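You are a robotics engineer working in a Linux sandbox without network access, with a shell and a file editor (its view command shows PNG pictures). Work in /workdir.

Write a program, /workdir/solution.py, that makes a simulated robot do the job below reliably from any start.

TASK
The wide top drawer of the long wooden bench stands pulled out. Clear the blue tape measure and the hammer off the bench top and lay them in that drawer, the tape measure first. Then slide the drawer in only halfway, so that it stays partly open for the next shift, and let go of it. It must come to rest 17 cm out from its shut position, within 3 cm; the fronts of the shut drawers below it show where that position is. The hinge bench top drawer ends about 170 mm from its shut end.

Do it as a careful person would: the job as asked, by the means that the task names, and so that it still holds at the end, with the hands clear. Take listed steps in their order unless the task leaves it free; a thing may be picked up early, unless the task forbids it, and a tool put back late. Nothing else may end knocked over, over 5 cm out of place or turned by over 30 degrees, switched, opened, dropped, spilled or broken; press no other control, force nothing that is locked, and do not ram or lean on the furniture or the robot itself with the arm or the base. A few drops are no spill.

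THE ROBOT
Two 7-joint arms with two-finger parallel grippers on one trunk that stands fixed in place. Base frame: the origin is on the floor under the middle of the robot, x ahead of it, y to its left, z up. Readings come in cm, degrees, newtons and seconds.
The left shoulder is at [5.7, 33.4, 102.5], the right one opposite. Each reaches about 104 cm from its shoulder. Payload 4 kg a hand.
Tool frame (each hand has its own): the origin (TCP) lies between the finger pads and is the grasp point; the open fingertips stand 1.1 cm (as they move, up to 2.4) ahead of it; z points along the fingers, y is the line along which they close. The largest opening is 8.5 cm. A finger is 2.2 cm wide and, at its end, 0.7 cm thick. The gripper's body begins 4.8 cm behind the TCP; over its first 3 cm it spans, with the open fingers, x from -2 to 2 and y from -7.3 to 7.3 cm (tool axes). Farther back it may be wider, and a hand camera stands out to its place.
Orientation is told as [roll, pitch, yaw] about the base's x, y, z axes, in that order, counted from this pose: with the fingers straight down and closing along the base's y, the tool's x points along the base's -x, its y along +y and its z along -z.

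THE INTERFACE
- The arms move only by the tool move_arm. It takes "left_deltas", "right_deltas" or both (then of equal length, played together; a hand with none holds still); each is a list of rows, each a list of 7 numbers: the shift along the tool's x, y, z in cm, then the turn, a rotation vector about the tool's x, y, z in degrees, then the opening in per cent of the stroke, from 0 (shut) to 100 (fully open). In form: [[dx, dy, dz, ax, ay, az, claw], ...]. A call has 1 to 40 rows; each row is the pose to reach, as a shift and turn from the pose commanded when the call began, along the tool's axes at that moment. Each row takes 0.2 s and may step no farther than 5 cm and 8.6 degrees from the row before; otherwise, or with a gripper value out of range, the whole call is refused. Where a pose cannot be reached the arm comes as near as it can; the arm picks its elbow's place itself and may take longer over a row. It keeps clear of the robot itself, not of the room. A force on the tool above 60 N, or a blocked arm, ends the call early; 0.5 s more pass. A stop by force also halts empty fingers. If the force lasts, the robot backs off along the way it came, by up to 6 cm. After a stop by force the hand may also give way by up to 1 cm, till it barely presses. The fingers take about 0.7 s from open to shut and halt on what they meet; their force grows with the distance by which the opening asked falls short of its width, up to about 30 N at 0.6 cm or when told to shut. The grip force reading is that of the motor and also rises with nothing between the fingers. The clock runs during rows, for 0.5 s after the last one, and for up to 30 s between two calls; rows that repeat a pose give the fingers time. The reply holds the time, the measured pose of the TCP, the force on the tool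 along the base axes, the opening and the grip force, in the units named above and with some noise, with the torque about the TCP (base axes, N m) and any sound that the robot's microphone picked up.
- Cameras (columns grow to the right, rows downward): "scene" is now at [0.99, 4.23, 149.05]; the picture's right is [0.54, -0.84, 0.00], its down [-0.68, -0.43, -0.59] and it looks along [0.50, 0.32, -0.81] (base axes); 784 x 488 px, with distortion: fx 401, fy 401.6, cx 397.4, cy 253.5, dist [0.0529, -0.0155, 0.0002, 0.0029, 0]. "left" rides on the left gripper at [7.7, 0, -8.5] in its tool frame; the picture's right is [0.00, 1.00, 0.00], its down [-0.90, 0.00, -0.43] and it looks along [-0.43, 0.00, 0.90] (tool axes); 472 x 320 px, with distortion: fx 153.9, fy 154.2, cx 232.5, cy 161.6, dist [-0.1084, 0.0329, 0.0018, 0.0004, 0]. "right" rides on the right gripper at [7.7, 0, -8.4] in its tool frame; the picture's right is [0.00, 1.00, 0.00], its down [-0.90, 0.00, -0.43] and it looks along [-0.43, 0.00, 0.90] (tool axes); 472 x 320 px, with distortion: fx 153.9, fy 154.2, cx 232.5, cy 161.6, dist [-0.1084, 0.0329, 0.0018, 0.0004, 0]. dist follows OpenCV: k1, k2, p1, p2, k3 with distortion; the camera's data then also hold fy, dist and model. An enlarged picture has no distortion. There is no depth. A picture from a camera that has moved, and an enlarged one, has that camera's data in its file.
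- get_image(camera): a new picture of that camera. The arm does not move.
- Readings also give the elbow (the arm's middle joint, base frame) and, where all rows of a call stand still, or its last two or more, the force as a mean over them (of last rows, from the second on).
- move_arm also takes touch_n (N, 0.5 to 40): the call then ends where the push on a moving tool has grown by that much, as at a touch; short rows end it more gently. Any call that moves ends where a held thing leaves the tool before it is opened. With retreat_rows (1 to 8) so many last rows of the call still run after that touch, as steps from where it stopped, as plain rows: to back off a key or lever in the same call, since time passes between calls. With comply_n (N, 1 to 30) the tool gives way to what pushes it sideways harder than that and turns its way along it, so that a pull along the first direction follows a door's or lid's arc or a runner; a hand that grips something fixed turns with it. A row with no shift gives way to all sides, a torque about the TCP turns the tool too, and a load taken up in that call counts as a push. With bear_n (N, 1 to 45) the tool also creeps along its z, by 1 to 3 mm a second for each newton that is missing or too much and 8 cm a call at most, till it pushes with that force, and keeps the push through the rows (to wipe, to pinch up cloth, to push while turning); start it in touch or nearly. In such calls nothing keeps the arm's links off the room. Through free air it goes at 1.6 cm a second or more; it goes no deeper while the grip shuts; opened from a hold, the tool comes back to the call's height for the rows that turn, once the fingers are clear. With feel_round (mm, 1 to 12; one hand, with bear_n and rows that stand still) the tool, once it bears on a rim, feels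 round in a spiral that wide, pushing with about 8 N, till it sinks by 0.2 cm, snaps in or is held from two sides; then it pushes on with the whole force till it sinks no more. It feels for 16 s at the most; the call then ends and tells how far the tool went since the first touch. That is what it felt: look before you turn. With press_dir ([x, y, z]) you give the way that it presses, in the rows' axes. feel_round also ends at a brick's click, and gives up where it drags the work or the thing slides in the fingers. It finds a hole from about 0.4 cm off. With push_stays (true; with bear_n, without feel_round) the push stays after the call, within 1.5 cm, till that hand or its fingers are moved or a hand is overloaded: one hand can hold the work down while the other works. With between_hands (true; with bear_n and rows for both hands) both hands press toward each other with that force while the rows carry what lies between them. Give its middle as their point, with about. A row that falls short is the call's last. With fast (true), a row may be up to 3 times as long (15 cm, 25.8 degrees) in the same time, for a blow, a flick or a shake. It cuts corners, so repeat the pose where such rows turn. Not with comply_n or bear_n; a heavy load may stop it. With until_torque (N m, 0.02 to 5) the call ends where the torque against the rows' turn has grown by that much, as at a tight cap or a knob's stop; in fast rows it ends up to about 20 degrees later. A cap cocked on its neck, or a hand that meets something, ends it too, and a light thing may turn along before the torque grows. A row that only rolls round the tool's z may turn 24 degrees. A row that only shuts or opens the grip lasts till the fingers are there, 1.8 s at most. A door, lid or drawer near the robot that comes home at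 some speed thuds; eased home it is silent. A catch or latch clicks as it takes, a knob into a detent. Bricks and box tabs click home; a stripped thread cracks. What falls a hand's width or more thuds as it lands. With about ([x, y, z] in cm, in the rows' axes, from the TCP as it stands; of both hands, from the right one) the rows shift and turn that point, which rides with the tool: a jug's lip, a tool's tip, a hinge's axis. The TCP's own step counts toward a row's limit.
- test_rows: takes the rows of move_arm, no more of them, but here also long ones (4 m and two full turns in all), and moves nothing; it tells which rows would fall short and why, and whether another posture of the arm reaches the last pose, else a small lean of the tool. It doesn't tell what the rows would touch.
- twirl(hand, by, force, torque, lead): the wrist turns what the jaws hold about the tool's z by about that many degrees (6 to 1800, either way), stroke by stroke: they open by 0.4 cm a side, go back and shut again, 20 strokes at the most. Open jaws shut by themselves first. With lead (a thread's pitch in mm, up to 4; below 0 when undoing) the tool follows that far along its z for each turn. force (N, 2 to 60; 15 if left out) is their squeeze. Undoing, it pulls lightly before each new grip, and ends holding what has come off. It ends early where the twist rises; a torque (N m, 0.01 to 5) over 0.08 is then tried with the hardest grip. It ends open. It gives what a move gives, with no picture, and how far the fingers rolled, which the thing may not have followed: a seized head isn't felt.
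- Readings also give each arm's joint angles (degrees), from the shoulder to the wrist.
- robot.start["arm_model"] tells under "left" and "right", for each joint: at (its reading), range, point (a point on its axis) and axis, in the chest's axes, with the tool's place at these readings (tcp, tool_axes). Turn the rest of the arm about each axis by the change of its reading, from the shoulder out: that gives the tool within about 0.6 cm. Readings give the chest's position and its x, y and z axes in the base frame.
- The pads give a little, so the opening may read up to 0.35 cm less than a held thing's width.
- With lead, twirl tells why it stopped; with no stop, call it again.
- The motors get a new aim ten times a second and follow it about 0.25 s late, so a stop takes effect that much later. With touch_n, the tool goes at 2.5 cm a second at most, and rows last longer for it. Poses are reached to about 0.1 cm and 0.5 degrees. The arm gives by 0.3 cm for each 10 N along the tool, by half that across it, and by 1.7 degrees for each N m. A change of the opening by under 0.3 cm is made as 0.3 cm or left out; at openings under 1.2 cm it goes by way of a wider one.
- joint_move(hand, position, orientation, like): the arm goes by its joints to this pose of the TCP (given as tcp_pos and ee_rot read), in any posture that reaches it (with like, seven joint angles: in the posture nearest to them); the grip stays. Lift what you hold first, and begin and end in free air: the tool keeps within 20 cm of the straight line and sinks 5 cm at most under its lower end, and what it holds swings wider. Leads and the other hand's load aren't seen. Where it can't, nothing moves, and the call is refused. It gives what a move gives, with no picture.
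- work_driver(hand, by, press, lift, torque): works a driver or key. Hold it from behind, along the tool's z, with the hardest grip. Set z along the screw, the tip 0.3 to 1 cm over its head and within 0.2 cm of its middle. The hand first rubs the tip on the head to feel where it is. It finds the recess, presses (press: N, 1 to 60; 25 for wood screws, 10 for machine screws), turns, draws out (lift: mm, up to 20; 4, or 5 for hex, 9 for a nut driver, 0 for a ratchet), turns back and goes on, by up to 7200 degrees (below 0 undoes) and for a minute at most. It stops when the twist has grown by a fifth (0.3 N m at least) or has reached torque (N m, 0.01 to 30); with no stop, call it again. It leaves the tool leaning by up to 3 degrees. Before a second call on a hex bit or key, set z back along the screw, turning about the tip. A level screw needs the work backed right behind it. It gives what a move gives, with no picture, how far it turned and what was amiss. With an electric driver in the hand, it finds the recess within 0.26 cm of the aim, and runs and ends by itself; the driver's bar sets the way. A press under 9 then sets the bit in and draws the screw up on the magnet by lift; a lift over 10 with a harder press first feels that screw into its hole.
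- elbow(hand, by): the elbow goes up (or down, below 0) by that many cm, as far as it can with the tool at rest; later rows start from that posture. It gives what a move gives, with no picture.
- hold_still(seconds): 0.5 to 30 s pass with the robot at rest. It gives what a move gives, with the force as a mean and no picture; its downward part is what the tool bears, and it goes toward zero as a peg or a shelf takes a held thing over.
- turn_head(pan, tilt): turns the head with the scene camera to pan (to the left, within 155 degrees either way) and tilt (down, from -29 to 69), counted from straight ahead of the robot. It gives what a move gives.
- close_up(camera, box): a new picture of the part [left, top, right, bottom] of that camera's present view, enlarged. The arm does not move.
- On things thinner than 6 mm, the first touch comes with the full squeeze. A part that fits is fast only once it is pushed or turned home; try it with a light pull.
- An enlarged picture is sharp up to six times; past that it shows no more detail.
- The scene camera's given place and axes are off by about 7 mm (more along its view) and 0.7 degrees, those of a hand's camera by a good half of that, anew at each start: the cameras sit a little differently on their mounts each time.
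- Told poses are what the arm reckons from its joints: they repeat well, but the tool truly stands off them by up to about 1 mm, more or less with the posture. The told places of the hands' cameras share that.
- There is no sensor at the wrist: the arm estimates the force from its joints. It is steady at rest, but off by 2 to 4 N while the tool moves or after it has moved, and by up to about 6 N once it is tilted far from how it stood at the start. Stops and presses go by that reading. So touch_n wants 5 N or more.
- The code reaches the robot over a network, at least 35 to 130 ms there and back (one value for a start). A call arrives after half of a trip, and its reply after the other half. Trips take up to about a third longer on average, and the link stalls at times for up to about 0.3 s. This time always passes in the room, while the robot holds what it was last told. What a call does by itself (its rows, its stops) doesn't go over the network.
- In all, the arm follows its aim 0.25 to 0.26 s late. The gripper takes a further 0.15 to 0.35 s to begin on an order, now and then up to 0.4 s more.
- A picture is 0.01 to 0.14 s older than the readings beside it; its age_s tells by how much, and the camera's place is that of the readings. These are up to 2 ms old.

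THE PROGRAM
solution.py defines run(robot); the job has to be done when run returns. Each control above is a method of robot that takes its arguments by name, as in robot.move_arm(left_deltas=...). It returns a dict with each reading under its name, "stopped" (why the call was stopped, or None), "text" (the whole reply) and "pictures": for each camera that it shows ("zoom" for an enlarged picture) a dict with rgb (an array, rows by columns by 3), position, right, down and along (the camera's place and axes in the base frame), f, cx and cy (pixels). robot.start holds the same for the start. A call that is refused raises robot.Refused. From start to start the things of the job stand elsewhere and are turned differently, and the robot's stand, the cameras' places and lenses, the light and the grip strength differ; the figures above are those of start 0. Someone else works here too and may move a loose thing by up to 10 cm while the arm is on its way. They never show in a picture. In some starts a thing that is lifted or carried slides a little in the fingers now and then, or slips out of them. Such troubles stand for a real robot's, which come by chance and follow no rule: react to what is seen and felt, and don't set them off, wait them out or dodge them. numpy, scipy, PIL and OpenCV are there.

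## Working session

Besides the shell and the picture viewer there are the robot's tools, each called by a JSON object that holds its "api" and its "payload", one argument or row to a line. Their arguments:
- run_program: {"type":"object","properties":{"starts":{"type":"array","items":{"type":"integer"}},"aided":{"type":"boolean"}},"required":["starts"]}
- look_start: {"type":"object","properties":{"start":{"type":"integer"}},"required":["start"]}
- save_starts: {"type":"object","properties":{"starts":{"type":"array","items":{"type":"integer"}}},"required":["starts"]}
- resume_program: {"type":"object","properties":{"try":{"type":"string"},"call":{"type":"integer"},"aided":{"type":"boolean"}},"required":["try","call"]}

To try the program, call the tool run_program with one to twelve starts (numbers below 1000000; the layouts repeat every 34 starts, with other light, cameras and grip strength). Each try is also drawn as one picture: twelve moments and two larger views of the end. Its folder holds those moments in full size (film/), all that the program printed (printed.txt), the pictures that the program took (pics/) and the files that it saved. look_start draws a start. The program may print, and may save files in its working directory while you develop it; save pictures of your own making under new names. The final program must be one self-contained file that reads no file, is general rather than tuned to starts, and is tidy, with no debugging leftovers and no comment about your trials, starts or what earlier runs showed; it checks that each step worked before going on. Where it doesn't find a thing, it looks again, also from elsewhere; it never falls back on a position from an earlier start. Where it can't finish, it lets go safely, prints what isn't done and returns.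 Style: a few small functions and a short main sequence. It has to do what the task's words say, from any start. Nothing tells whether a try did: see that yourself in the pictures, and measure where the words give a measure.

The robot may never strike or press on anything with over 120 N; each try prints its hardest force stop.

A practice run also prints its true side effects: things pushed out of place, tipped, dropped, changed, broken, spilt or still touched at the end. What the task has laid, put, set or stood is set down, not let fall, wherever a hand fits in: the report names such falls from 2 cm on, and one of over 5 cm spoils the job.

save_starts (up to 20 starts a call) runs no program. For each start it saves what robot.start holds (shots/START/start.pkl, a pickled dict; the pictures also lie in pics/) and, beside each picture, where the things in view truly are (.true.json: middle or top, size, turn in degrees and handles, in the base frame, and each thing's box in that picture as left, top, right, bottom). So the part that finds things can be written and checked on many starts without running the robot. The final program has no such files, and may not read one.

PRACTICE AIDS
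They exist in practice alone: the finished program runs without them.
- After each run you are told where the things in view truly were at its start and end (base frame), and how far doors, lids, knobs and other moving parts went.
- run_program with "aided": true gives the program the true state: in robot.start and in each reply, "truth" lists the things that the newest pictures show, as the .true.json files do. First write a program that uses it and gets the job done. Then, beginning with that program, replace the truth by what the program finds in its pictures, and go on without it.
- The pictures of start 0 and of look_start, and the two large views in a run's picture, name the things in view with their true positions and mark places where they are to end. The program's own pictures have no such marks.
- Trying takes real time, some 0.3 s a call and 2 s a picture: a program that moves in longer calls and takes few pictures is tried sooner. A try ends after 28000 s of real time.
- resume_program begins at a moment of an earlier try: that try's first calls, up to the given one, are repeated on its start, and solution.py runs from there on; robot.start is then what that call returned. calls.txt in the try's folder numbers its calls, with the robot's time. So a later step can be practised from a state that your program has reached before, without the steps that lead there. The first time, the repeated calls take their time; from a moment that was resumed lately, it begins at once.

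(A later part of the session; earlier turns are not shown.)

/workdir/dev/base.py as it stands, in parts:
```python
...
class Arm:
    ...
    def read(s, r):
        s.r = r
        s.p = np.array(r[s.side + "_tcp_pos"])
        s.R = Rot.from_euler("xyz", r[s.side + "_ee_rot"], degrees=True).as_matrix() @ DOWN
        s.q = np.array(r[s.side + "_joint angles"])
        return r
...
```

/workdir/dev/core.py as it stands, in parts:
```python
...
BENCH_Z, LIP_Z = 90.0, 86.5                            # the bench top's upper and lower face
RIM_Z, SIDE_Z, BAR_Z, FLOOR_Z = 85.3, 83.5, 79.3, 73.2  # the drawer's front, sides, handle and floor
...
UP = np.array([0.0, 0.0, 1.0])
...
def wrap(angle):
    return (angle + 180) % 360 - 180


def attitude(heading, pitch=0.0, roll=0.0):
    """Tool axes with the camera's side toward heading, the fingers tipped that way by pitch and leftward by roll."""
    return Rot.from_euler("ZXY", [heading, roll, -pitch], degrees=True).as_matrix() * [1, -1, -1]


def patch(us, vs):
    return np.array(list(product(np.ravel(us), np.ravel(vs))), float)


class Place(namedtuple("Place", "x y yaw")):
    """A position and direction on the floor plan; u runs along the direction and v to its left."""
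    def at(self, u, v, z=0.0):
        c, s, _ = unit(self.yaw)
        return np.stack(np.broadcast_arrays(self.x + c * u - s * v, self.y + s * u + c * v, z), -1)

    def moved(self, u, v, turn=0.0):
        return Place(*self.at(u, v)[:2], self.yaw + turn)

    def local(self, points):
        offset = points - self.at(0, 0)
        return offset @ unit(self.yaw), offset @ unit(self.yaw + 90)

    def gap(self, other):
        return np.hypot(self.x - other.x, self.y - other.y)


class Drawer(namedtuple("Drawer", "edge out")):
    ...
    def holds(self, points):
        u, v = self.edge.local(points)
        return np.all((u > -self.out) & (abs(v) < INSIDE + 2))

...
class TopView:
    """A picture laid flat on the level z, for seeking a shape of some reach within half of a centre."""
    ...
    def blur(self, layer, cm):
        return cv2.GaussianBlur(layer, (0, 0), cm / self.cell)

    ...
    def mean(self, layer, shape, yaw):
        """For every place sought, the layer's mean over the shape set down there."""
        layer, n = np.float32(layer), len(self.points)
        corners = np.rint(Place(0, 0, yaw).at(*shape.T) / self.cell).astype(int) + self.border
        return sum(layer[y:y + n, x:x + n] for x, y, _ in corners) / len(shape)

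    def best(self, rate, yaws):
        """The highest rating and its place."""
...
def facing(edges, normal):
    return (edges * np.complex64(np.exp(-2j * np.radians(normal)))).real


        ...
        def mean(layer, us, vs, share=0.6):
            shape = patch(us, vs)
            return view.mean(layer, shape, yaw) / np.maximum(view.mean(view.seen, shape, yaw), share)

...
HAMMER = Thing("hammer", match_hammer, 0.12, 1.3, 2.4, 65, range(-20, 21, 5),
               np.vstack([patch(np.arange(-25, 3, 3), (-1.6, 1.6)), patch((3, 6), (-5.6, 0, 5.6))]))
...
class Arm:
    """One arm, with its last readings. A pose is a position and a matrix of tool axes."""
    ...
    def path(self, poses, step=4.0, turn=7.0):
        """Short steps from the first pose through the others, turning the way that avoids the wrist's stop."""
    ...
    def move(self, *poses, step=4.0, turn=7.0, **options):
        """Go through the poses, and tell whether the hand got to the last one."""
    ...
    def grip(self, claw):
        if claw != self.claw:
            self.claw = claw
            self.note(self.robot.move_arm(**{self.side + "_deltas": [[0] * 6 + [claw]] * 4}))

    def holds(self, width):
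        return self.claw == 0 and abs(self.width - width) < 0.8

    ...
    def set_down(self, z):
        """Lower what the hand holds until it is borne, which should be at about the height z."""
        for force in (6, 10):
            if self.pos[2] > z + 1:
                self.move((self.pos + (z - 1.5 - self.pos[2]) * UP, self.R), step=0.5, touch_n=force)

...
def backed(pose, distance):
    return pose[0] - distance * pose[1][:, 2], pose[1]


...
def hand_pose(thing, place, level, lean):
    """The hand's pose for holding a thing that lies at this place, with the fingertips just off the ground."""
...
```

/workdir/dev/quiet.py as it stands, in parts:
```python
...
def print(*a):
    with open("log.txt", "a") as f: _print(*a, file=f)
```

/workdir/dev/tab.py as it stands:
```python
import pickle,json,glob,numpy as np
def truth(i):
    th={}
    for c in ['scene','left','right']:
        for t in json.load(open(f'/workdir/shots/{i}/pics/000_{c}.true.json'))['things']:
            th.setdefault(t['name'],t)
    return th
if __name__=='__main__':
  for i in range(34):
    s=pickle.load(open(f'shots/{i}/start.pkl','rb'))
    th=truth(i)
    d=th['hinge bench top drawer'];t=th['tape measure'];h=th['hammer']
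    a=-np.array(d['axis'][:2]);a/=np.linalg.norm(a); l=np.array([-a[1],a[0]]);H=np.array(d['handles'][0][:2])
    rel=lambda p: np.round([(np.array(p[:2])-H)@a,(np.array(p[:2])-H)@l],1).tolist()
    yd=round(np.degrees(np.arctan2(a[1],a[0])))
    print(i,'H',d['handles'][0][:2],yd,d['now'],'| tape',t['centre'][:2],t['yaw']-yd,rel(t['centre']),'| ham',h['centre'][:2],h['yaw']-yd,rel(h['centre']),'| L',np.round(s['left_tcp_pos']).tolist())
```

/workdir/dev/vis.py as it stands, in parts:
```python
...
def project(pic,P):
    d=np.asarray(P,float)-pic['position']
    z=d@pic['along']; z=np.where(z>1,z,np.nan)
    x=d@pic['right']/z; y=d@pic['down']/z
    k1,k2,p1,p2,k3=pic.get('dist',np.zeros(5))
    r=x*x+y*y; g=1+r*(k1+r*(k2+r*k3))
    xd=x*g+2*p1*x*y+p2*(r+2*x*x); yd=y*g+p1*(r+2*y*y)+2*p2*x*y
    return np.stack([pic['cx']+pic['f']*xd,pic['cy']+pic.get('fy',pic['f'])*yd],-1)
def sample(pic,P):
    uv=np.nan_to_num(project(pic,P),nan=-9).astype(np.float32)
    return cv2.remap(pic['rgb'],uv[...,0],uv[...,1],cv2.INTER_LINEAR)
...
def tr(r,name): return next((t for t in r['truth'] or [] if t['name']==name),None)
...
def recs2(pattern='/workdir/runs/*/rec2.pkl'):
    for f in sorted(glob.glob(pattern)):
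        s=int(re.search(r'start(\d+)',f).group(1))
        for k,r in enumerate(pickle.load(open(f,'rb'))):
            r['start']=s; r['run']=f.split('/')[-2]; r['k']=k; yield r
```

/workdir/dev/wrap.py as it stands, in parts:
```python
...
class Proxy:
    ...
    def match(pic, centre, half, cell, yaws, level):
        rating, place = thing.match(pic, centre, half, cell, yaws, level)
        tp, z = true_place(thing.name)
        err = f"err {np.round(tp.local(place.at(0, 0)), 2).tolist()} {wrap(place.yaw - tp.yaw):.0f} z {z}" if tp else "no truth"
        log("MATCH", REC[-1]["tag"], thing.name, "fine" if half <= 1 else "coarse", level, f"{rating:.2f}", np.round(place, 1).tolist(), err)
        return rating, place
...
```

{"api": "resume_program", "payload": {
  "try": "011_start4",
  "call": 35,
  "aided": true
}}

```text
start 4: the program ran to its end; ended at 114 s after 23 calls; force stops 0; side effects: hammer was dropped, not set down; hammer was let fall 9 cm into its place; picture: runs/025_start4/film.png
truly, at the start (base frame, cm): tape measure middle [64.8, 46.6, 91.7], turned -120.0 degrees; hinge bench top drawer inside top [57.5, 62.0, 73.2], turned -90.0 degrees; hammer middle [69.8, 31.4, 91.5], turned -11.0 degrees; hinge bench top drawer middle [51.3, 62.0, 75.7], slid to 33.0 (shut 0.0, open 42.9); steel cup hinge middle [69.9, 10.0, 90.8], turned 153.0 degrees; steel cup hinge middle [70.1, -15.9, 90.8], turned 46.0 degrees; steel butt hinge middle [75.0, -5.0, 90.4], turned 47.0 degrees; steel butt hinge middle [70.0, 65.0, 90.4], turned 177.0 degrees
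truly, at the end (base frame, cm): tape measure middle [42.1, 33.6, 74.9], turned -118.0 degrees; hinge bench top drawer inside top [57.5, 62.0, 73.2], turned -90.0 degrees; hammer middle [46.4, 59.0, 74.8], turned -91.0 degrees; hinge bench top drawer middle [51.3, 62.0, 75.7], slid to 33.07 (shut 0.0, open 42.9); steel cup hinge middle [77.0, 70.1, 90.8], turned 91.0 degrees
truly, parts that move: hinge bench top drawer slides from 0 (shut) to 429 (open) mm: 330 at the start, 329.8 to 330.7 on the way, 330.7 at the end; hinge bench third drawer slides from 0 (shut) to 429 (open) mm: 0 at the start, 0 to 0 on the way, 0 at the end
{'name': 'hammer', 'centre': [45.4, 59.2, 74.8], 'size': [31.0, 10.6, 3.1], 'yaw': -91.0, 'tilt': 0, 'foot_top_z': [73.2, 76.3], 'handles': [[45.5, 66.2, 74.5]]} [45.6  50.16 75.66] 2.42 [1.5, -1.4, 2.1]
5 [45.42 50.24 80.38] 2.42 {'name': 'hammer', 'centre': [45.4, 59.3, 79.5], 'size': [31.0, 10.6, 3.1], 'yaw': -90.0, 'tilt': 0, 'foot_top_z': [77.9, 81.1], 'handles': [[45.5, 66.3, 79.2]]}
{'name': 'hammer', 'centre': [46.2, 59.1, 74.8], 'size': [31.0, 10.6, 3.1], 'yaw': -91.0, 'tilt': 0, 'foot_top_z': [73.2, 76.3], 'handles': [[46.4, 66.1, 74.5]]} [46.41 50.18 75.66] 2.42 [0.2, -1.5, 1.4]
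5 [46.28 50.08 80.54] 2.42 {'name': 'hammer', 'centre': [46.4, 59.0, 79.6], 'size': [31.0, 10.6, 3.1], 'yaw': -91.0, 'tilt': 0, 'foot_top_z': [78.0, 81.2], 'handles': [[46.5, 66.0, 79.3]]}
down [46.4  50.09 75.63]
```

```bash
cd /workdir/dev; cat > exp6.py <<'E'

def ham(robot):
    for cam in ("left", "scene"):
        h = next((t for t in robot.get_image(camera=cam)["truth"] if t["name"] == "hammer"), None)
        if h: return h
def run(robot):
    global camera_shift
    camera_shift = lambda pic: 0.0
    robot.start.setdefault("pictures", {}).update(left=None, right=None)
    arm = Arm(robot, "left"); arm.claw = 65
    for off, deeper, pitch, roll in CASES:
        h = ham(robot)
        if h["centre"][2] < 90: print("gone"); return
        place = Place(*h["centre"][:2], h["yaw"]).moved(off, 0.3)
        pos, R = hand_pose(HAMMER, place, 90, (0, pitch, roll)); pos = pos + deeper * R[:, 2]
        arm.move(backed((pos, R), 6), (pos, R), step=2); arm.grip(0)
        f = robot.hold_still(seconds=0.5)["left_force"]
        A = (np.array([70, 32, pos[2] + 8]), attitude(-15, pitch, roll)); B = (np.array([68, 48, pos[2] + 8]), attitude(-75, pitch, roll))
        out = [f"z{arm.pos[2] - pos[2]:.2f} F{f[2]}"]
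        for k in range(9):
            poses = [(arm.pos + 8 * UP, arm.R), A] if k == 0 else [(A, B)[k % 2]]
            arm.move(*poses, step=2, turn=5)
            if not arm.holds(2.4): out.append("DROP"); break
            if k % 2 == 0:
                h = ham(robot); c, g = np.array(h["centre"]), np.array(h["handles"][0])
                rise = (c[2] - 0.3 - g[2]) / 7
                out.append(f"{arm.width} t{np.degrees(np.arcsin(rise)):.0f} c{c[2] - 0.3 + rise * off - arm.pos[2]:.1f}")
        else:
            arm.set_down(pos[2] + 0.5)
        print(off, deeper, pitch, roll, " | ".join(out))
        arm.grip(65); arm.move((arm.pos + 7 * UP, arm.R))
E
(cat core.py; echo "CASES = [(9.0, 0.35, 10, 0)] * 4 + [(9.0, 0.35, 0, 15)] * 3 + [(9.0, 0.55, 10, 0)] * 3"; cat exp6.py) > ../solution.py
```

```text
(no output)
```

{"api": "resume_program", "payload": {
  "try": "012_start17",
  "call": 41,
  "aided": true
}}

```text
start 17: the program ran to its end; ended at 398 s after 182 calls; force stops 0; side effects: none; picture: runs/026_start17/film.png
truly, at the start (base frame, cm): tape measure middle [59.8, 51.6, 91.7], turned -120.0 degrees; hinge bench top drawer inside top [52.5, 67.0, 73.2], turned -90.0 degrees; hammer middle [65.2, 30.3, 91.5], turned -14.0 degrees; hinge bench top drawer middle [46.3, 67.0, 75.7], slid to 33.0 (shut 0.0, open 42.9); steel cup hinge middle [64.9, 15.0, 90.8], turned 153.0 degrees; steel butt hinge middle [65.0, 70.0, 90.4], turned 177.0 degrees; steel cup hinge middle [65.1, -10.9, 90.8], turned 46.0 degrees; steel butt hinge middle [70.0, 0.0, 90.4], turned 47.0 degrees
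truly, at the end (base frame, cm): tape measure middle [40.4, 38.8, 74.9], turned -120.0 degrees; hinge bench top drawer inside top [52.5, 67.0, 73.2], turned -90.0 degrees; hammer middle [61.8, 34.2, 91.5], turned -15.0 degrees; hinge bench top drawer middle [46.3, 67.0, 75.7], slid to 33.0 (shut 0.0, open 42.9); steel cup hinge middle [64.9, 15.0, 90.8], turned 153.0 degrees; stack of paper middle [95.0, 20.0, 91.2], turned -170.0 degrees; steel butt hinge middle [70.0, 0.0, 90.4], turned 47.0 degrees; steel cup hinge middle [104.9, 43.1, 90.8], turned 130.0 degrees; steel butt hinge middle [65.0, 70.1, 90.4], turned 177.0 degrees; steel cup hinge middle [84.8, -7.1, 90.8], turned -174.0 degrees; steel cup hinge middle [72.0, 75.1, 90.8], turned 91.0 degrees; steel cup hinge middle [65.1, -10.9, 90.8], turned 46.0 degrees
truly, parts that move: hinge bench top drawer slides from 0 (shut) to 429 (open) mm: 330 at the start, 330 to 330 on the way, 330 at the end; hinge bench third drawer slides from 0 (shut) to 429 (open) mm: 0 at the start, 0 to 0 on the way, 0 at the end
9.0 0.35 10 0 z0.00 F0.2 | 2.39 t0 c-1.3 | DROP
9.0 0.35 10 0 z-0.03 F-1.1 | 2.39 t0 c-1.3 | 2.37 t2 c-1.6 | 2.37 t2 c-1.9 | 2.37 t2 c-1.9 | 2.37 t2 c-2.0
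9.0 0.35 10 0 z0.01 F0.0 | 2.39 t0 c-1.4 | 2.39 t1 c-1.6 | 2.39 t1 c-2.3 | 2.39 t1 c-2.2 | 2.28 t-53 c-3.5
9.0 0.35 10 0 z0.04 F-0.9 | 2.39 t1 c-1.3 | 2.32 t2 c-2.3 | DROP
9.0 0.35 0 15 z-0.00 F0.5 | 2.44 t0 c-1.6 | 2.44 t0 c-1.6 | 2.44 t0 c-1.6 | 2.44 t0 c-1.6 | 2.44 t0 c-1.7
9.0 0.35 0 15 z-0.03 F1.2 | 2.44 t0 c-1.5 | 2.39 t0 c-1.7 | 2.32 t0 c-1.6 | 2.32 t1 c-1.4 | 2.32 t0 c-1.7
9.0 0.35 0 15 z-0.04 F1.0 | 2.44 t0 c-1.5 | 2.44 t0 c-1.5 | 2.39 t0 c-1.6 | 2.39 t0 c-1.7 | 2.37 t0 c-1.6
9.0 0.55 10 0 z0.10 F1.3 | 2.39 t0 c-1.2 | 2.39 t0 c-1.1 | 2.39 t1 c-1.4 | 2.37 t2 c-2.0 | 2.37 t2 c-2.0
9.0 0.55 10 0 z0.13 F2.3 | 2.39 t0 c-1.2 | 2.39 t2 c-1.4 | DROP
9.0 0.55 10 0 z0.10 F1.1 | 2.39 t-2 c-1.2 | 2.39 t-2 c-1.0 | 2.39 t-2 c-1.5 | 2.39 t0 c-1.5 | 2.39 t-2 c-1.9
```

{"api": "resume_program", "payload": {
  "try": "012_start22",
  "call": 29,
  "aided": true
}}

```text
start 22: the program ran to its end; ended at 423 s after 190 calls; force stops 0; side effects: hammer was let fall 4 cm into its place; picture: runs/027_start22/film.png
truly, at the start (base frame, cm): tape measure middle [64.8, 46.6, 91.7], turned -120.0 degrees; hinge bench top drawer inside top [57.5, 62.0, 73.2], turned -90.0 degrees; hammer middle [70.7, 29.3, 91.5], turned -12.0 degrees; hinge bench top drawer middle [51.3, 62.0, 75.7], slid to 33.0 (shut 0.0, open 42.9); steel cup hinge middle [69.9, 10.0, 90.8], turned 153.0 degrees; steel butt hinge middle [75.0, -5.0, 90.4], turned 47.0 degrees; steel cup hinge middle [70.1, -15.9, 90.8], turned 46.0 degrees
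truly, at the end (base frame, cm): tape measure middle [42.4, 33.2, 74.9], turned -120.0 degrees; hinge bench top drawer inside top [57.5, 62.0, 73.2], turned -90.0 degrees; hammer middle [67.4, 58.9, 91.6], turned -67.0 degrees; hinge bench top drawer middle [51.3, 62.0, 75.7], slid to 33.0 (shut 0.0, open 42.9); steel butt hinge middle [70.1, 64.9, 90.4], turned 176.0 degrees; steel cup hinge middle [77.0, 70.1, 90.8], turned 91.0 degrees; steel cup hinge middle [69.9, 10.0, 90.8], turned 153.0 degrees
truly, parts that move: hinge bench top drawer slides from 0 (shut) to 429 (open) mm: 330 at the start, 330 to 330 on the way, 330 at the end; hinge bench third drawer slides from 0 (shut) to 429 (open) mm: 0 at the start, 0 to 0 on the way, 0 at the end
9.0 0.35 10 0 z0.10 F1.0 | 2.4 t-1 c-1.5 | 2.4 t-1 c-1.4 | 2.4 t0 c-1.7 | DROP
9.0 0.35 10 0 z0.09 F-0.1 | 2.4 t1 c-1.4 | 2.4 t2 c-1.3 | 2.37 t2 c-2.2 | 2.37 t2 c-2.1 | 2.37 t2 c-2.2
9.0 0.35 10 0 z0.12 F0.6 | 2.4 t0 c-1.5 | 2.4 t2 c-1.6 | 2.4 t1 c-1.7 | 2.37 t3 c-1.8 | 2.28 t-55 c-3.8
9.0 0.35 10 0 z0.10 F1.5 | 2.4 t2 c-1.7 | 2.4 t2 c-1.6 | 2.4 t2 c-1.5 | 2.4 t2 c-1.4 | 2.37 t3 c-1.8
9.0 0.35 0 15 z0.02 F-0.1 | 2.43 t1 c-1.6 | 2.43 t1 c-1.6 | 2.43 t1 c-1.6 | 2.43 t1 c-1.6 | 2.43 t0 c-1.8
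9.0 0.35 0 15 z-0.00 F-0.9 | 2.43 t1 c-1.5 | 2.43 t1 c-1.5 | 2.43 t1 c-1.5 | 2.43 t0 c-1.6 | 2.43 t1 c-1.6
9.0 0.35 0 15 z0.04 F-0.6 | 2.43 t1 c-1.6 | 2.43 t0 c-1.7 | 2.43 t1 c-1.5 | 2.43 t0 c-1.7 | 2.43 t1 c-1.7
9.0 0.55 10 0 z0.27 F2.7 | 2.4 t0 c-1.3 | 2.4 t0 c-1.6 | 2.4 t1 c-1.4 | 2.4 t1 c-1.7 | 2.37 t1 c-1.9
9.0 0.55 10 0 z0.27 F0.5 | DROP
9.0 0.55 10 0 z0.27 F3.5 | 2.4 t0 c-1.6 | 2.4 t1 c-1.5 | 2.4 t1 c-1.5 | 2.4 t2 c-2.0 | DROP
```

```bash
cd /workdir/dev; (cat core.py; echo "CASES = [(9.0, 0.4, 0, 0), (9.0, 0.4, 10, 15), (9.0, 0.4, 0, -15), (9.0, 0.4, 10, 7)] * 4"; sed 's/np.array(\[70, 32/np.array([66, 32/; s/np.array(\[68, 48/np.array([65, 46/' exp6.py) > ../solution.py
```

```text
(no output)
```

{"api": "resume_program", "payload": {
  "try": "012_start17",
  "call": 41,
  "aided": true
}}

```text
start 17: the program ran to its end; ended at 589 s after 282 calls; force stops 0; side effects: none; picture: runs/028_start17/film.png
truly, at the start (base frame, cm): tape measure middle [59.8, 51.6, 91.7], turned -120.0 degrees; hinge bench top drawer inside top [52.5, 67.0, 73.2], turned -90.0 degrees; hammer middle [65.2, 30.3, 91.5], turned -14.0 degrees; hinge bench top drawer middle [46.3, 67.0, 75.7], slid to 33.0 (shut 0.0, open 42.9); steel cup hinge middle [64.9, 15.0, 90.8], turned 153.0 degrees; steel butt hinge middle [65.0, 70.0, 90.4], turned 177.0 degrees; steel cup hinge middle [65.1, -10.9, 90.8], turned 46.0 degrees; steel butt hinge middle [70.0, 0.0, 90.4], turned 47.0 degrees
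truly, at the end (base frame, cm): tape measure middle [40.4, 38.8, 74.9], turned -120.0 degrees; hinge bench top drawer inside top [52.5, 67.0, 73.2], turned -90.0 degrees; hammer middle [57.7, 34.8, 91.4], turned -16.0 degrees; hinge bench top drawer middle [46.3, 67.0, 75.7], slid to 33.0 (shut 0.0, open 42.9); steel cup hinge middle [64.9, 15.0, 90.8], turned 153.0 degrees; stack of paper middle [95.0, 20.0, 91.2], turned -170.0 degrees; steel butt hinge middle [70.0, 0.0, 90.4], turned 47.0 degrees; steel butt hinge middle [65.0, 70.0, 90.4], turned 177.0 degrees; steel cup hinge middle [65.1, -10.9, 90.8], turned 46.0 degrees; steel cup hinge middle [72.0, 75.1, 90.8], turned 91.0 degrees; steel cup hinge middle [84.8, -7.1, 90.8], turned -174.0 degrees
truly, parts that move: hinge bench top drawer slides from 0 (shut) to 429 (open) mm: 330 at the start, 330 to 330 on the way, 330 at the end; hinge bench third drawer slides from 0 (shut) to 429 (open) mm: 0 at the start, 0 to 0 on the way, 0 at the end
9.0 0.4 0 0 z0.01 F0.4 | 2.39 t0 c-1.0 | 2.37 t0 c-1.4 | 2.37 t0 c-1.3 | 2.37 t0 c-1.7 | 2.37 t0 c-1.6
9.0 0.4 10 15 z-0.01 F-0.8 | 2.44 t1 c-1.6 | 2.48 t2 c-1.8 | 2.44 t3 c-1.6 | 2.44 t2 c-1.8 | 2.44 t3 c-1.7
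9.0 0.4 0 -15 z0.03 F-0.3 | 2.44 t0 c-1.7 | 2.44 t0 c-1.6 | 2.44 t0 c-1.7 | 2.44 t1 c-1.5 | 2.44 t0 c-1.6
9.0 0.4 10 7 z-0.01 F-1.1 | 2.44 t2 c-1.4 | 2.39 t2 c-2.1 | 2.39 t2 c-2.1 | DROP
9.0 0.4 0 0 z0.14 F0.8 | DROP
9.0 0.4 10 15 z0.01 F-0.9 | DROP
9.0 0.4 0 -15 z8.25 F-1.0 | DROP
9.0 0.4 10 7 z0.03 F-0.1 | 2.44 t0 c-1.6 | 2.44 t0 c-1.5 | 2.39 t2 c-2.1 | DROP
9.0 0.4 0 0 z0.08 F0.5 | 2.39 t1 c-1.1 | 2.39 t0 c-1.2 | 2.37 t1 c-1.3 | 2.37 t1 c-1.4 | 2.37 t1 c-1.6
9.0 0.4 10 15 z-0.06 F-0.7 | 2.44 t1 c-1.6 | 2.44 t0 c-1.7 | 2.48 t5 c-1.7 | 2.48 t5 c-1.9 | 2.44 t6 c-1.7
9.0 0.4 0 -15 z0.02 F1.1 | 2.44 t1 c-1.5 | 2.44 t0 c-1.8 | 2.44 t0 c-1.7 | 2.44 t1 c-1.6 | 2.39 t2 c-2.1
9.0 0.4 10 7 z0.01 F-0.4 | 2.44 t0 c-1.5 | 2.44 t0 c-1.5 | 2.44 t1 c-1.4 | 2.44 t0 c-1.6 | 2.44 t1 c-1.6
9.0 0.4 0 0 z0.00 F-1.1 | 2.39 t0 c-1.2 | 2.39 t0 c-1.2 | 2.37 t1 c-1.5 | 2.32 t-3 c-1.6 | 2.32 t-7 c-1.6
9.0 0.4 10 15 z-0.09 F-0.7 | 2.44 t1 c-1.5 | 2.44 t0 c-1.6 | 2.48 t1 c-1.6 | 2.44 t2 c-1.7 | 2.44 t2 c-1.7
9.0 0.4 0 -15 z0.01 F-0.8 | 2.44 t0 c-1.6 | 2.44 t0 c-1.7 | 2.44 t0 c-1.7 | 2.39 t1 c-1.7 | 2.39 t0 c-1.7
9.0 0.4 10 7 z-0.07 F0.1 | 2.44 t0 c-1.4 | 2.44 t0 c-1.5 | 2.44 t0 c-1.4 | 2.44 t0 c-1.5 | 2.44 t1 c-1.5
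```

```bash
cd /workdir/dev; cat > data.py <<'E'
import core, numpy as np, pickle, glob, re
from core import *
from vis import recs2, tr
def true_place(r, name, off=9.0):
    t = tr(r, name)
    if not t: return None, None
    p = Place(*t["centre"][:2], t["yaw"])
    if name == "hammer": p = p.moved(off, 0.3 if t["tilt"] < 90 else -0.3)
    return p, (BENCH_Z if t["centre"][2] > 85 else FLOOR_Z)
ALL = list(recs2())
E
cat > v6.py <<'E'
from data import *
from PIL import Image
import sys
rows=[]
sel=[r for r in ALL if r['thing']=='hammer' and r['tag']=='pick10']
seen=set();out=[]
for r in sel:
    if r['start'] in seen: continue
    seen.add(r['start'])
    p,l=true_place(r,'hammer')
    pic=r['pic']
    from vis import sample
    us=np.arange(10,-9,-0.12);vs=np.arange(8,-8,-0.12)
    im=sample(pic,p.at(us[:,None],vs[None],l+1.4)).astype(np.float32)
    b=cv2.GaussianBlur(im,(0,0),1.2)
    rb=np.log((b[...,0]+8)/(b[...,2]+8)); rg=np.log((b[...,0]+8)/(b[...,1]+8))
    g=lambda x,lo,hi:np.repeat(np.clip((x-lo)/(hi-lo)*255,0,255)[...,None],3,2)
    t=np.hstack([im,g(rb-np.median(rb),-0.6,0.4),g(rg-np.median(rg),-0.2,0.2)]).astype(np.uint8).copy()
    cv2.putText(t,str(r['start']),(2,12),0,0.45,(0,255,0),1)
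    t[int(10/0.12),::4]=(255,0,0)
    for k in range(3): t[::4,int(8/0.12)+k*len(vs)]=(255,0,0)
    out.append(t)
out=out[:24]
while len(out)%4: out.append(out[0]*0)
Image.fromarray(np.vstack([np.hstack(out[i:i+4]) for i in range(0,len(out),4)])).save('a.png')
E
python v6.py
```

```text
(no output)
```

View /workdir/dev/a.png

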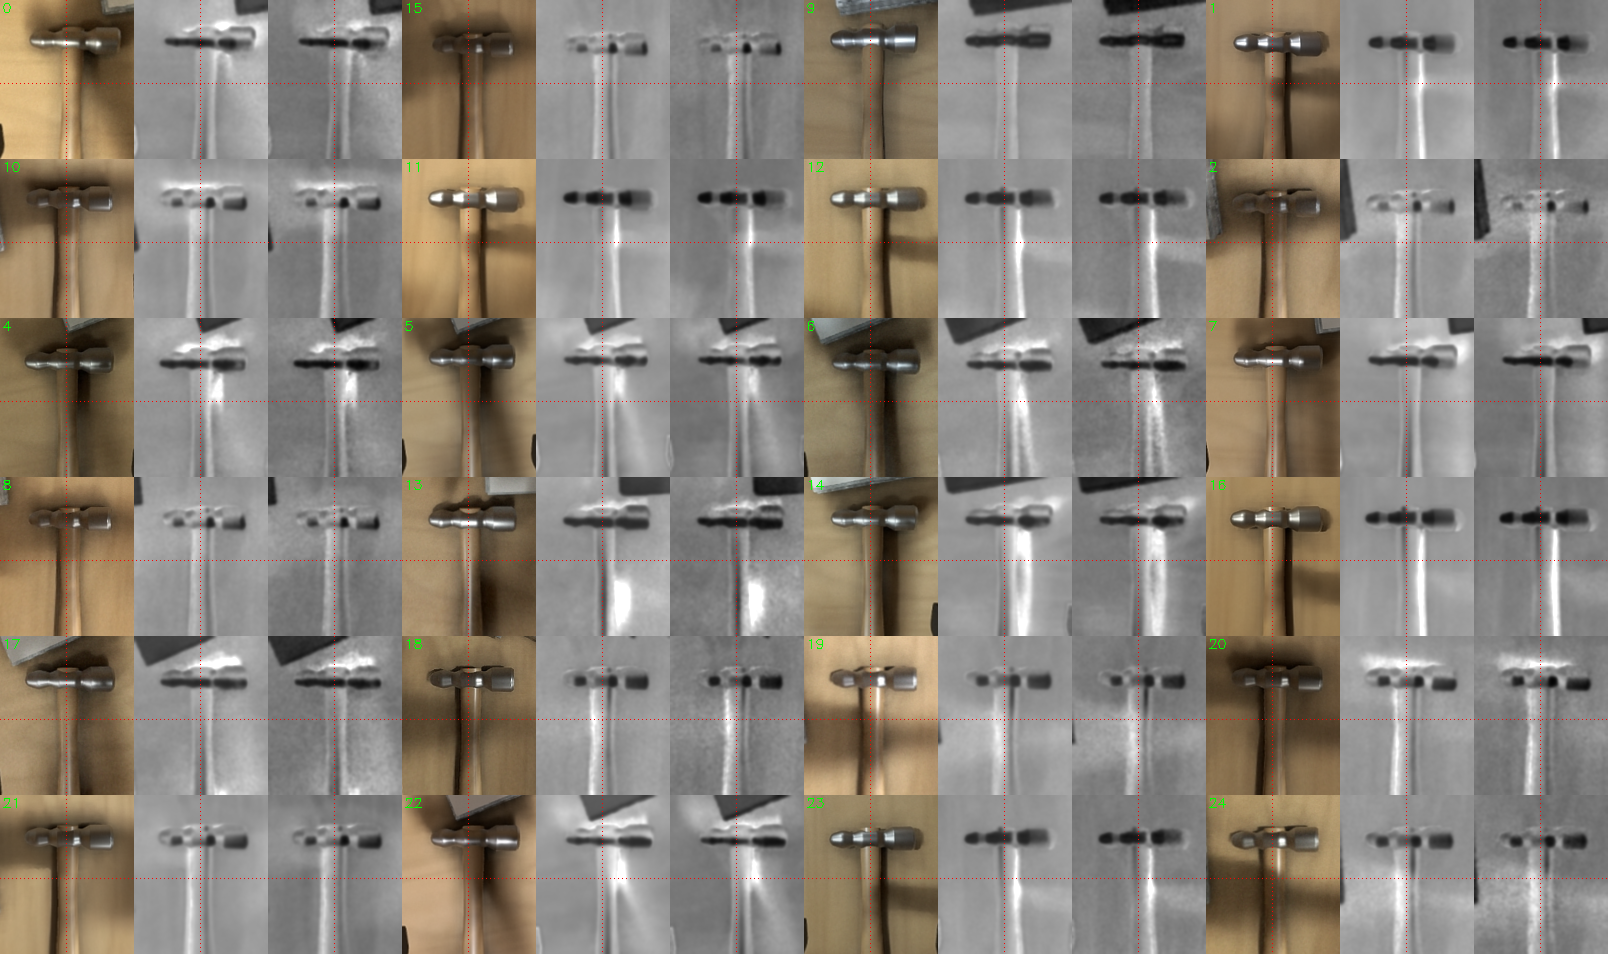

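```bash
cd /workdir/dev; sed -i 's/p.moved(off, 0.3 if t\["tilt"\] < 90 else -0.3)/p.moved(off, 0)/' data.py; cat > ev.py <<'E'
from data import *
import sys, importlib
from multiprocessing import Pool
from vis import project
def in_view(r,p,l):
    uv=project(r['pic'],p.at(4,0,l+1.5)); h,w=r['pic']['rgb'].shape[:2]
    return 0.04*w<uv[0]<0.96*w and 0.04*h<uv[1]<0.8*h
def close_one(a):
    i,name,fn,off=a; r=ALL[i]; match=FN[fn]; p,l=true_place(r,name,off)
    rng=np.random.default_rng(i); c=p.moved(*rng.uniform(-1,1,2))
    s,q=match(r['pic'],c,3,0.35,range(0,360,4),l)
    s2,q=match(r['pic'],q,1,0.12,q.yaw+np.arange(-6,7,1.5),l)
    return i,s,*p.local(q.at(0,0)),wrap(q.yaw-p.yaw)
def far_one(a):
    i,name,fn,off=a; r=ALL[i]; match=FN[fn]; p,l=true_place(r,name,off)
    pic=r['pic']; out=[]
    c=pic['position']+pic['along']*(85-pic['position'][2])/pic['along'][2]
    for level in (BENCH_Z,FLOOR_Z):
        s,q=match(pic,c,45,0.35,range(0,360,4),level)
        good=p is not None and l==level and p.gap(q)<2.5
        same=False
        if p is not None and l!=level:
            ray=q.at(0,0,level+1.5)-pic['position']; x=pic['position']+ray*(l+1.5-pic['position'][2])/ray[2]
            same=np.hypot(*p.local(x))<9
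        out.append((level,s,good,same,q,(*p.local(q.at(0,0)),wrap(q.yaw-p.yaw)) if good else None, p is not None and l==level and in_view(r,p,l)))
    return i,out
FN={}
def close(name,fn,off=9.0,show=8):
    FN['f']=fn
    idx=[i for i,r in enumerate(ALL) if r['tag'].startswith('pick') and r['thing']==name and tr(r,name)]
    def centred(r):
        p,l=true_place(r,name,off); pic=r['pic']
        z=(np.array(pic['along'])*0.9-np.array(pic['down'])*0.43); tcp=pic['position']+z*8.45+(np.array(pic['along'])*0.43+np.array(pic['down'])*0.9)*7.7
        return np.hypot(*p.local(tcp+z*(l+1.3-tcp[2])/z[2]))<3
    idx=[i for i in idx if centred(ALL[i])]
    with Pool(2) as P: R=np.array(P.map(close_one,[(i,name,'f',off) for i in idx]))
    for tag in ('pick10','pick4.5'):
        m=np.array([ALL[int(i)]['tag']==tag for i in R[:,0]]); E=R[m]
        print(tag,len(E),'score min/p10/med',np.round(np.percentile(E[:,1],[0,10,50]),2),'mean',np.round(E[:,2:].mean(0),2),'sd',np.round(E[:,2:].std(0),2),'max',np.round(abs(E[:,2:]).max(0),2))
    bad=np.maximum(np.maximum(abs(R[:,2]),abs(R[:,3])),abs(R[:,4])/6)
    for k in list(np.argsort(-bad)[:show])+list(np.argsort(R[:,1])[:show//2]):
        r=ALL[int(R[k,0])]; print('  ',r['run'],r['k'],r['tag'],np.round(R[k,1:],2))
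def far(name,fn,off=9.0,show=6,every=1):
    FN['f']=fn
    idx=[i for i,r in enumerate(ALL) if r['tag']=='seek'];seen=set();keep=[]
    for i in idx:
        r=ALL[i];p,l=true_place(r,name,off);key=(r['start'],None if p is None else tuple(np.round(p)),tuple(np.round(r['pic']['position'])))
        if key not in seen: seen.add(key);keep.append(i)
    with Pool(2) as P: R=P.map(far_one,[(i,name,'f',off) for i in keep[::every]])
    T=[];F=[];S=[];M=[]
    for i,out in R:
        r=ALL[i]
        for level,s,good,same,q,e,should in out:
            d=(round(float(s),2),r['run'],r['k'],level,np.round(q).tolist())
            if good: T.append((*d,np.round(e,1).tolist()))
            elif same: S.append(d)
            else: F.append(d)
            if should and not good: M.append(d)
    E=np.array([t[-1] for t in T]); print('far true',len(T),'p0/5/50',np.percentile([t[0] for t in T],[0,5,50]).round(2),'err mean',E.mean(0).round(2),'sd',E.std(0).round(2),'max',abs(E).max(0))
    for t in sorted(T)[:show]: print('   T',t)
    for t in sorted(F)[::-1][:show]: print('   F',t)
    for t in sorted(S)[::-1][:2]: print('   S',t)
    for t in M[:show]: print('   MISS',t)
if __name__=='__main__':
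    close('hammer',match_hammer,9.5); close('tape measure',match_tape)
E
time python ev.py
```

```text
pick10 36 score min/p10/med [0.15 0.2  0.29] mean [-0.03 -0.4   0.1 ] sd [0.38 0.83 2.83] max [0.74 1.89 7.  ]
pick4.5 28 score min/p10/med [0.12 0.13 0.27] mean [-0.09 -0.32 -1.8 ] sd [0.44 0.64 3.16] max [0.98 1.69 8.5 ]
   011_start6 14 pick10 [ 0.33 -0.71 -1.89  4.  ]
   011_start6 12 pick10 [ 0.25 -0.63 -1.81  4.  ]
   011_start6 16 pick10 [ 0.25 -0.62 -1.81  3.  ]
   012_start13 7 pick4.5 [ 0.19 -0.64 -1.69  4.  ]
   011_start6 18 pick10 [ 0.2  -0.7  -1.62  4.5 ]
   012_start14 6 pick10 [ 0.35 -0.32 -1.6   3.5 ]
   012_start17 7 pick4.5 [ 0.14 -0.7  -1.49  0.5 ]
   012_start19 10 pick4.5 [ 0.27  0.15  0.23 -8.5 ]
   011_start4 7 pick4.5 [ 0.12 -0.51 -0.35  0.  ]
   011_start6 10 pick4.5 [ 0.13 -0.6  -0.38 -4.  ]
   011_start5 10 pick4.5 [ 0.13 -0.16  0.23  0.5 ]
   012_start17 7 pick4.5 [ 0.14 -0.7  -1.49  0.5 ]
pick10 45 score min/p10/med [0.69 0.7  0.91] mean [-0.3  -0.15 -8.28] sd [ 0.37  0.28 17.41] max [ 0.93  0.69 68.5 ]
pick4.5 28 score min/p10/med [0.68 0.76 0.89] mean [-0.09 -0.05 -0.61] sd [0.34 0.12 1.35] max [0.85 0.29 3.  ]
   011_start3 11 pick10 [  0.69  -0.92  -0.59 -68.5 ]
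   011_start3 15 pick10 [  0.69  -0.87  -0.68 -46.  ]
   011_start3 23 pick10 [  0.71  -0.93  -0.69 -46.  ]
   011_start3 21 pick10 [  0.69  -0.91  -0.55 -46.  ]
   011_start3 17 pick10 [  0.7   -0.85  -0.69 -46.  ]
   011_start3 13 pick10 [  0.7   -0.85  -0.66 -46.  ]
   011_start3 7 pick10 [  0.72  -0.88  -0.68 -20.  ]
   011_start3 5 pick10 [ 0.69 -0.55 -0.67 19.5 ]
   010_start15 3 pick4.5 [ 0.68 -0.6  -0.2   1.5 ]
   011_start3 11 pick10 [  0.69  -0.92  -0.59 -68.5 ]
   011_start3 5 pick10 [ 0.69 -0.55 -0.67 19.5 ]
   011_start3 15 pick10 [  0.69  -0.87  -0.68 -46.  ]
real	0m10.606s
user	0m19.381s
sys	0m0.828s
```

```bash
cd /workdir/dev; cat > h2.py <<'E'
from ev import *
def make(**k):
    P=dict(scale=0.25,faint=0.2,blur=0.2,side=1.3,end=5.2,hw=1.15,wd=0.5,med=9,e0=0.0,we=1.0,ws=1.0,dk=0.35); P.update(k)
    def match(pic, centre, half, cell, yaws, level):
        view = TopView(pic, centre, half, 25, cell, level + 1.4)
        shade = view.blur(np.log(view.rgb + 8), 0.15)
        warmth = shade[..., 0] - shade[..., 2]
        ground = cv2.medianBlur(np.uint8(np.clip(150 * warmth, 0, 255)), int(P['med'] / cell) | 1) / 150
        steel = view.seen * np.clip((ground - warmth) / P['scale'], 0, 1)
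        wood = view.seen * np.clip(warmth / 0.15 - 0.7, 0, 1)
        light = shade[..., 0] - view.blur(shade[..., 0], 2.0)
        dark = view.seen * np.clip(-light / P['dk'], 0, 1)
        edges = view.edges(P['blur'], P['faint'])
        def rate(yaw):
            def mean(layer, us, vs, share=0.6):
                shape = patch(us, vs)
                return view.mean(layer, shape, yaw) / np.maximum(view.mean(view.seen, shape, yaw), share)
            def both(layer, us, vs, share=0.6):
                return np.minimum(mean(layer, us, vs, share), mean(layer, us, np.negative(vs), share))
            lines = facing(edges, yaw + 90); H = 4.9
            bar = np.arange(-4.5, 4.6, 1)
            head = mean(steel, (H - 0.6, H, H + 0.6), bar) - 0.5 * mean(steel, (H - 2.8, H + 2.8), bar[::3]) - 0.5 * mean(steel, (H - 0.6, H + 0.6), (-6.6, 6.6))
            rim = mean(-lines, (H - P['side'], H + P['side']), (-4.3, -3.5, -2.7, 2.7, 3.5, 4.3)) + both(lines, (H - 0.4, H + 0.4), (P['end'] - 0.2, P['end'] + 0.2))
            neck, shaft = (both(lines, us, (P['hw'] - 0.35, P['hw'], P['hw'] + 0.35), share) - 0.7 * mean(lines, us, (-3.2, 3.2), share).clip(0)
                           for us, share in ((np.arange(-5.1, 2.5, 1.5), 0.5), (np.arange(-23.1, -6, 2.5), 0.3)))
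            wooden = mean(wood, np.arange(-23, 2, 2), (-0.8, 0.8), 0.2)
            lit = 1 - P['wd'] * mean(dark, np.arange(-5.1, 2.5, 1.5), (-0.5, 0.5))
            return head.clip(0) ** P['ws'] * (rim + P['e0']).clip(0) ** P['we'] * np.sqrt(neck.clip(0) * (shaft + 0.1).clip(0.05)) * wooden ** 2 * lit
        return view.best(rate, yaws)
    return match
if __name__=='__main__':
    for k in (dict(),dict(wd=0),dict(wd=1),dict(ws=0.5),dict(ws=0.5,wd=1),dict(ws=0.5,wd=1,faint=0.12)):
        print(k); close('hammer',make(**k),show=0)
E
time python h2.py
```

```text
{}
pick10 36 score min/p10/med [0.02 0.05 0.1 ] mean [ 0.08 -0.22  0.4 ] sd [0.3  0.42 4.74] max [ 0.72  1.19 13.  ]
pick4.5 28 score min/p10/med [0.02 0.03 0.08] mean [ 0.01 -0.08 -2.38] sd [0.33 0.36 3.65] max [ 0.94  1.12 10.  ]
{'wd': 0}
pick10 36 score min/p10/med [0.03 0.05 0.13] mean [ 0.08 -0.29  0.9 ] sd [0.3  0.56 4.6 ] max [ 0.72  1.81 13.  ]
pick4.5 28 score min/p10/med [0.02 0.03 0.1 ] mean [ 0.03 -0.15 -2.29] sd [0.33 0.43 3.6 ] max [ 0.94  1.12 10.  ]
{'wd': 1}
pick10 36 score min/p10/med [0.01 0.04 0.09] mean [ 0.05 -0.19  0.78] sd [0.31 0.43 5.09] max [ 0.66  1.89 21.5 ]
pick4.5 28 score min/p10/med [0.02 0.03 0.08] mean [-0.   -0.09 -1.79] sd [0.35 0.3  3.14] max [0.94 0.88 8.5 ]
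{'ws': 0.5}
pick10 36 score min/p10/med [0.03 0.07 0.15] mean [ 0.14 -0.23  0.38] sd [0.34 0.49 4.46] max [ 0.96  1.45 13.  ]
pick4.5 28 score min/p10/med [0.03 0.05 0.12] mean [ 0.39  0.   -2.02] sd [0.82 0.47 4.07] max [3.46 1.28 8.5 ]
{'ws': 0.5, 'wd': 1}
pick10 36 score min/p10/med [0.02 0.05 0.13] mean [ 0.18 -0.11  0.38] sd [0.37 0.42 4.46] max [ 0.96  2.07 19.  ]
pick4.5 28 score min/p10/med [0.03 0.04 0.11] mean [ 0.33  0.04 -1.09] sd [0.85 0.43 3.96] max [3.46 1.28 8.  ]
{'ws': 0.5, 'wd': 1, 'faint': 0.12}
pick10 36 score min/p10/med [0.05 0.07 0.19] mean [ 0.12 -0.05 -0.83] sd [0.36 0.28 3.79] max [0.72 0.63 9.5 ]
pick4.5 28 score min/p10/med [0.04 0.08 0.17] mean [ 0.31  0.07 -1.62] sd [0.9  0.41 3.92] max [ 3.46  1.28 10.  ]
real	1m2.173s
user	1m54.824s
sys	0m4.161s
```

```bash
cd /workdir/dev; python - <<'E'
import re
s=open('ev.py').read()
s=s.replace("""    s,q=match(r['pic'],c,3,0.35,range(0,360,4),l)
    s2,q=match(r['pic'],q,1,0.12,q.yaw+np.arange(-6,7,1.5),l)
""","""    s,q=match(r['pic'],c,3,0.15,[p.yaw+rng.normal()*1.5],l)
""")
s=s.replace("""        good=p is not None and l==level and p.gap(q)<2.5
""","""        good=p is not None and l==level and p.gap(q)<2.5
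        if good: q=match(pic,q,1,0.12,q.yaw+np.arange(-6,7,1.5),level)[1]
""")
open('ev.py','w').write(s)
E
cat > t1.py <<'E'
from h2 import *
print('old'); close('hammer',match_hammer,9.5,show=0)
for k in (dict(),dict(ws=0.5,wd=1,faint=0.12),dict(wd=1,faint=0.12),dict(wd=1,faint=0.12,e0=0.3),dict(wd=1,faint=0.08),dict(wd=1,faint=0.12,blur=0.12)):
    print(k); close('hammer',make(**k),show=0)
print('old'); far('hammer',match_hammer,9.5)
far('hammer',make(wd=1,faint=0.12))
E
time python t1.py; cd ../runs; python - <<'E'
import sys; sys.path.insert(0,'/workdir/dev')
from data import *
prev={}
for r in ALL:
    for n in ('hammer','tape measure'):
        t=tr(r,n)
        if t:
            k=(r['run'],n); c=np.array(t['centre'])
            if k in prev and c[2]>85 and np.linalg.norm(c-prev[k][0])>0.3 and r['t']-prev[k][2]<8: print(k,r['tag'],r['t'],'prev',prev[k][3],prev[k][2],np.round(c-prev[k][0],1),t['yaw']-prev[k][1])
            prev[k]=(c,t['yaw'],r['t'],r['tag'])
E
```

```text
old
pick10 36 score min/p10/med [0.13 0.17 0.28] mean [ 0.01 -0.35 -0.04] sd [0.45 0.94 1.77] max [1.09 2.45 3.83]
pick4.5 28 score min/p10/med [0.12 0.18 0.27] mean [-0.04 -0.25  0.26] sd [0.48 0.74 1.51] max [0.88 1.75 3.17]
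{}
pick10 36 score min/p10/med [0.02 0.04 0.12] mean [-0.05 -0.15 -0.04] sd [0.39 0.42 1.77] max [0.89 2.15 3.83]
pick4.5 28 score min/p10/med [0.03 0.05 0.09] mean [-0.04 -0.16  0.26] sd [0.42 0.3  1.51] max [1.02 1.06 3.17]
{'ws': 0.5, 'wd': 1, 'faint': 0.12}
pick10 36 score min/p10/med [0.05 0.1  0.21] mean [ 0.13 -0.01 -0.04] sd [0.43 0.29 1.77] max [0.84 0.65 3.83]
pick4.5 28 score min/p10/med [0.05 0.09 0.14] mean [ 0.05 -0.1   0.26] sd [0.44 0.2  1.51] max [1.05 0.56 3.17]
{'wd': 1, 'faint': 0.12}
pick10 36 score min/p10/med [0.03 0.07 0.15] mean [-0.02  0.   -0.04] sd [0.41 0.28 1.77] max [0.82 0.65 3.83]
pick4.5 28 score min/p10/med [0.04 0.06 0.12] mean [-0.05 -0.09  0.26] sd [0.39 0.21 1.51] max [0.9  0.56 3.17]
{'wd': 1, 'faint': 0.12, 'e0': 0.3}
pick10 36 score min/p10/med [0.07 0.11 0.23] mean [-0.05  0.02 -0.04] sd [0.4  0.29 1.77] max [0.82 0.65 3.83]
pick4.5 28 score min/p10/med [0.06 0.09 0.16] mean [-0.16 -0.05  0.26] sd [0.44 0.27 1.51] max [0.97 0.8  3.17]
{'wd': 1, 'faint': 0.08}
pick10 36 score min/p10/med [0.05 0.09 0.2 ] mean [-0.04 -0.   -0.04] sd [0.41 0.28 1.77] max [0.82 0.65 3.83]
pick4.5 28 score min/p10/med [0.04 0.06 0.13] mean [-0.02 -0.11  0.26] sd [0.37 0.22 1.51] max [0.9  0.56 3.17]
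{'wd': 1, 'faint': 0.12, 'blur': 0.12}
pick10 36 score min/p10/med [0.04 0.1  0.19] mean [-0.05 -0.03 -0.04] sd [0.41 0.21 1.77] max [0.82 0.48 3.83]
pick4.5 28 score min/p10/med [0.04 0.06 0.15] mean [-0.07 -0.07  0.26] sd [0.41 0.23 1.51] max [0.9  0.57 3.17]
old
far true 65 p0/5/50 [0.16 0.26 0.35] err mean [ 0.04  0.28 -0.52] sd [0.31 0.5  2.08] max [0.8 1.5 7. ]
   T (0.16, '011_start5', 11, 73.2, [48.0, 50.0, 265.0], [-0.0, 1.5, -7.0])
   T (0.25, '012_start17', 8, 90.0, [74.0, 29.0, 342.0], [-0.2, 0.3, 0.5])
   T (0.26, '010_start0', 1, 90.0, [84.0, 36.0, -2.0], [0.3, -0.5, -1.5])
   T (0.26, '011_start3', 4, 90.0, [68.0, 45.0, 274.0], [0.2, -0.1, 1.5])
   T (0.26, '011_start6', 15, 90.0, [79.0, 23.0, 350.0], [-0.5, 0.1, 0.5])
   T (0.26, '012_start13', 1, 90.0, [69.0, 39.0, 10.0], [-0.2, 0.7, 2.5])
   F (0.22, '012_start13', 8, 90.0, [29.0, 46.0, 272.0])
   F (0.21, '012_start13', 4, 90.0, [30.0, 45.0, 272.0])
   F (0.2, '012_start20', 8, 90.0, [30.0, 45.0, 272.0])
   F (0.18, '012_start13', 4, 73.2, [26.0, 35.0, 272.0])
   F (0.17, '012_start25', 4, 90.0, [35.0, 41.0, 272.0])
   F (0.17, '012_start20', 4, 90.0, [29.0, 45.0, 272.0])
   S (0.25, '011_start1', 1, 73.2, [84.0, 56.0, 92.0])
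   S (0.24, '012_start23', 1, 73.2, [81.0, 60.0, 92.0])
far true 65 p0/5/50 [0.07 0.12 0.19] err mean [ 0.07 -0.02 -0.98] sd [0.41 0.35 2.15] max [1.6 0.8 4.5]
   T (0.07, '011_start5', 11, 73.2, [47.0, 51.0, 274.0], [0.1, 0.6, 1.5])
   T (0.11, '011_start11', 11, 90.0, [73.0, 49.0, 94.0], [0.5, 0.1, -2.0])
   T (0.12, '012_start17', 10, 73.2, [41.0, 57.0, 257.0], [-0.0, -0.2, -1.0])
   T (0.12, '012_start24', 11, 73.2, [45.0, 54.0, 266.0], [-0.2, -0.2, -3.5])
   T (0.13, '011_start3', 4, 90.0, [68.0, 46.0, 272.0], [0.2, -0.2, 0.0])
   T (0.14, '011_start12', 1, 90.0, [73.0, 51.0, 91.0], [0.4, -0.6, 2.0])
   F (0.11, '011_start4', 8, 90.0, [41.0, 44.0, 268.0])
   F (0.1, '012_start18', 12, 90.0, [41.0, 44.0, 272.0])
   F (0.09, '011_start2', 4, 73.2, [36.0, 27.0, 64.0])
   F (0.08, '012_start24', 4, 90.0, [40.0, 43.0, 272.0])
   F (0.08, '012_start19', 11, 90.0, [41.0, 42.0, 272.0])
   F (0.08, '012_start18', 6, 90.0, [41.0, 43.0, 272.0])
   S (0.16, '012_start23', 1, 73.2, [82.0, 59.0, 88.0])
   S (0.14, '011_start12', 1, 73.2, [83.0, 55.0, 88.0])
('011_start1', 'tape measure') pick4.5 28.6 prev pick10 27.5 [ 0.5 -6.6  0. ] 2.0
('011_start1', 'tape measure') seek 34.3 prev pick4.5 28.6 [ 0.  -0.5  0. ] 0.0
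('011_start5', 'tape measure') pick4.5 27.3 prev pick10 26.1 [ 3.4 -6.   0. ] 2.0
('011_start5', 'tape measure') seek 33.0 prev pick4.5 27.3 [ 1.1 -2.   0. ] 0.0
('011_start6', 'tape measure') pick4.5 30.2 prev pick10 29.0 [ 1.3 -6.3  0. ] 0.0
('012_start16', 'tape measure') pick4.5 28.1 prev pick10 27.1 [ 2.2 -7.   0. ] -4.0
('012_start16', 'tape measure') seek 33.9 prev pick4.5 28.1 [ 0.6 -2.   0. ] 0.0
('012_start19', 'tape measure') pick4.5 29.8 prev pick10 28.7 [ 1.2 -6.1  0. ] -1.0
real	4m47.745s
user	8m53.465s
sys	0m9.024s
```

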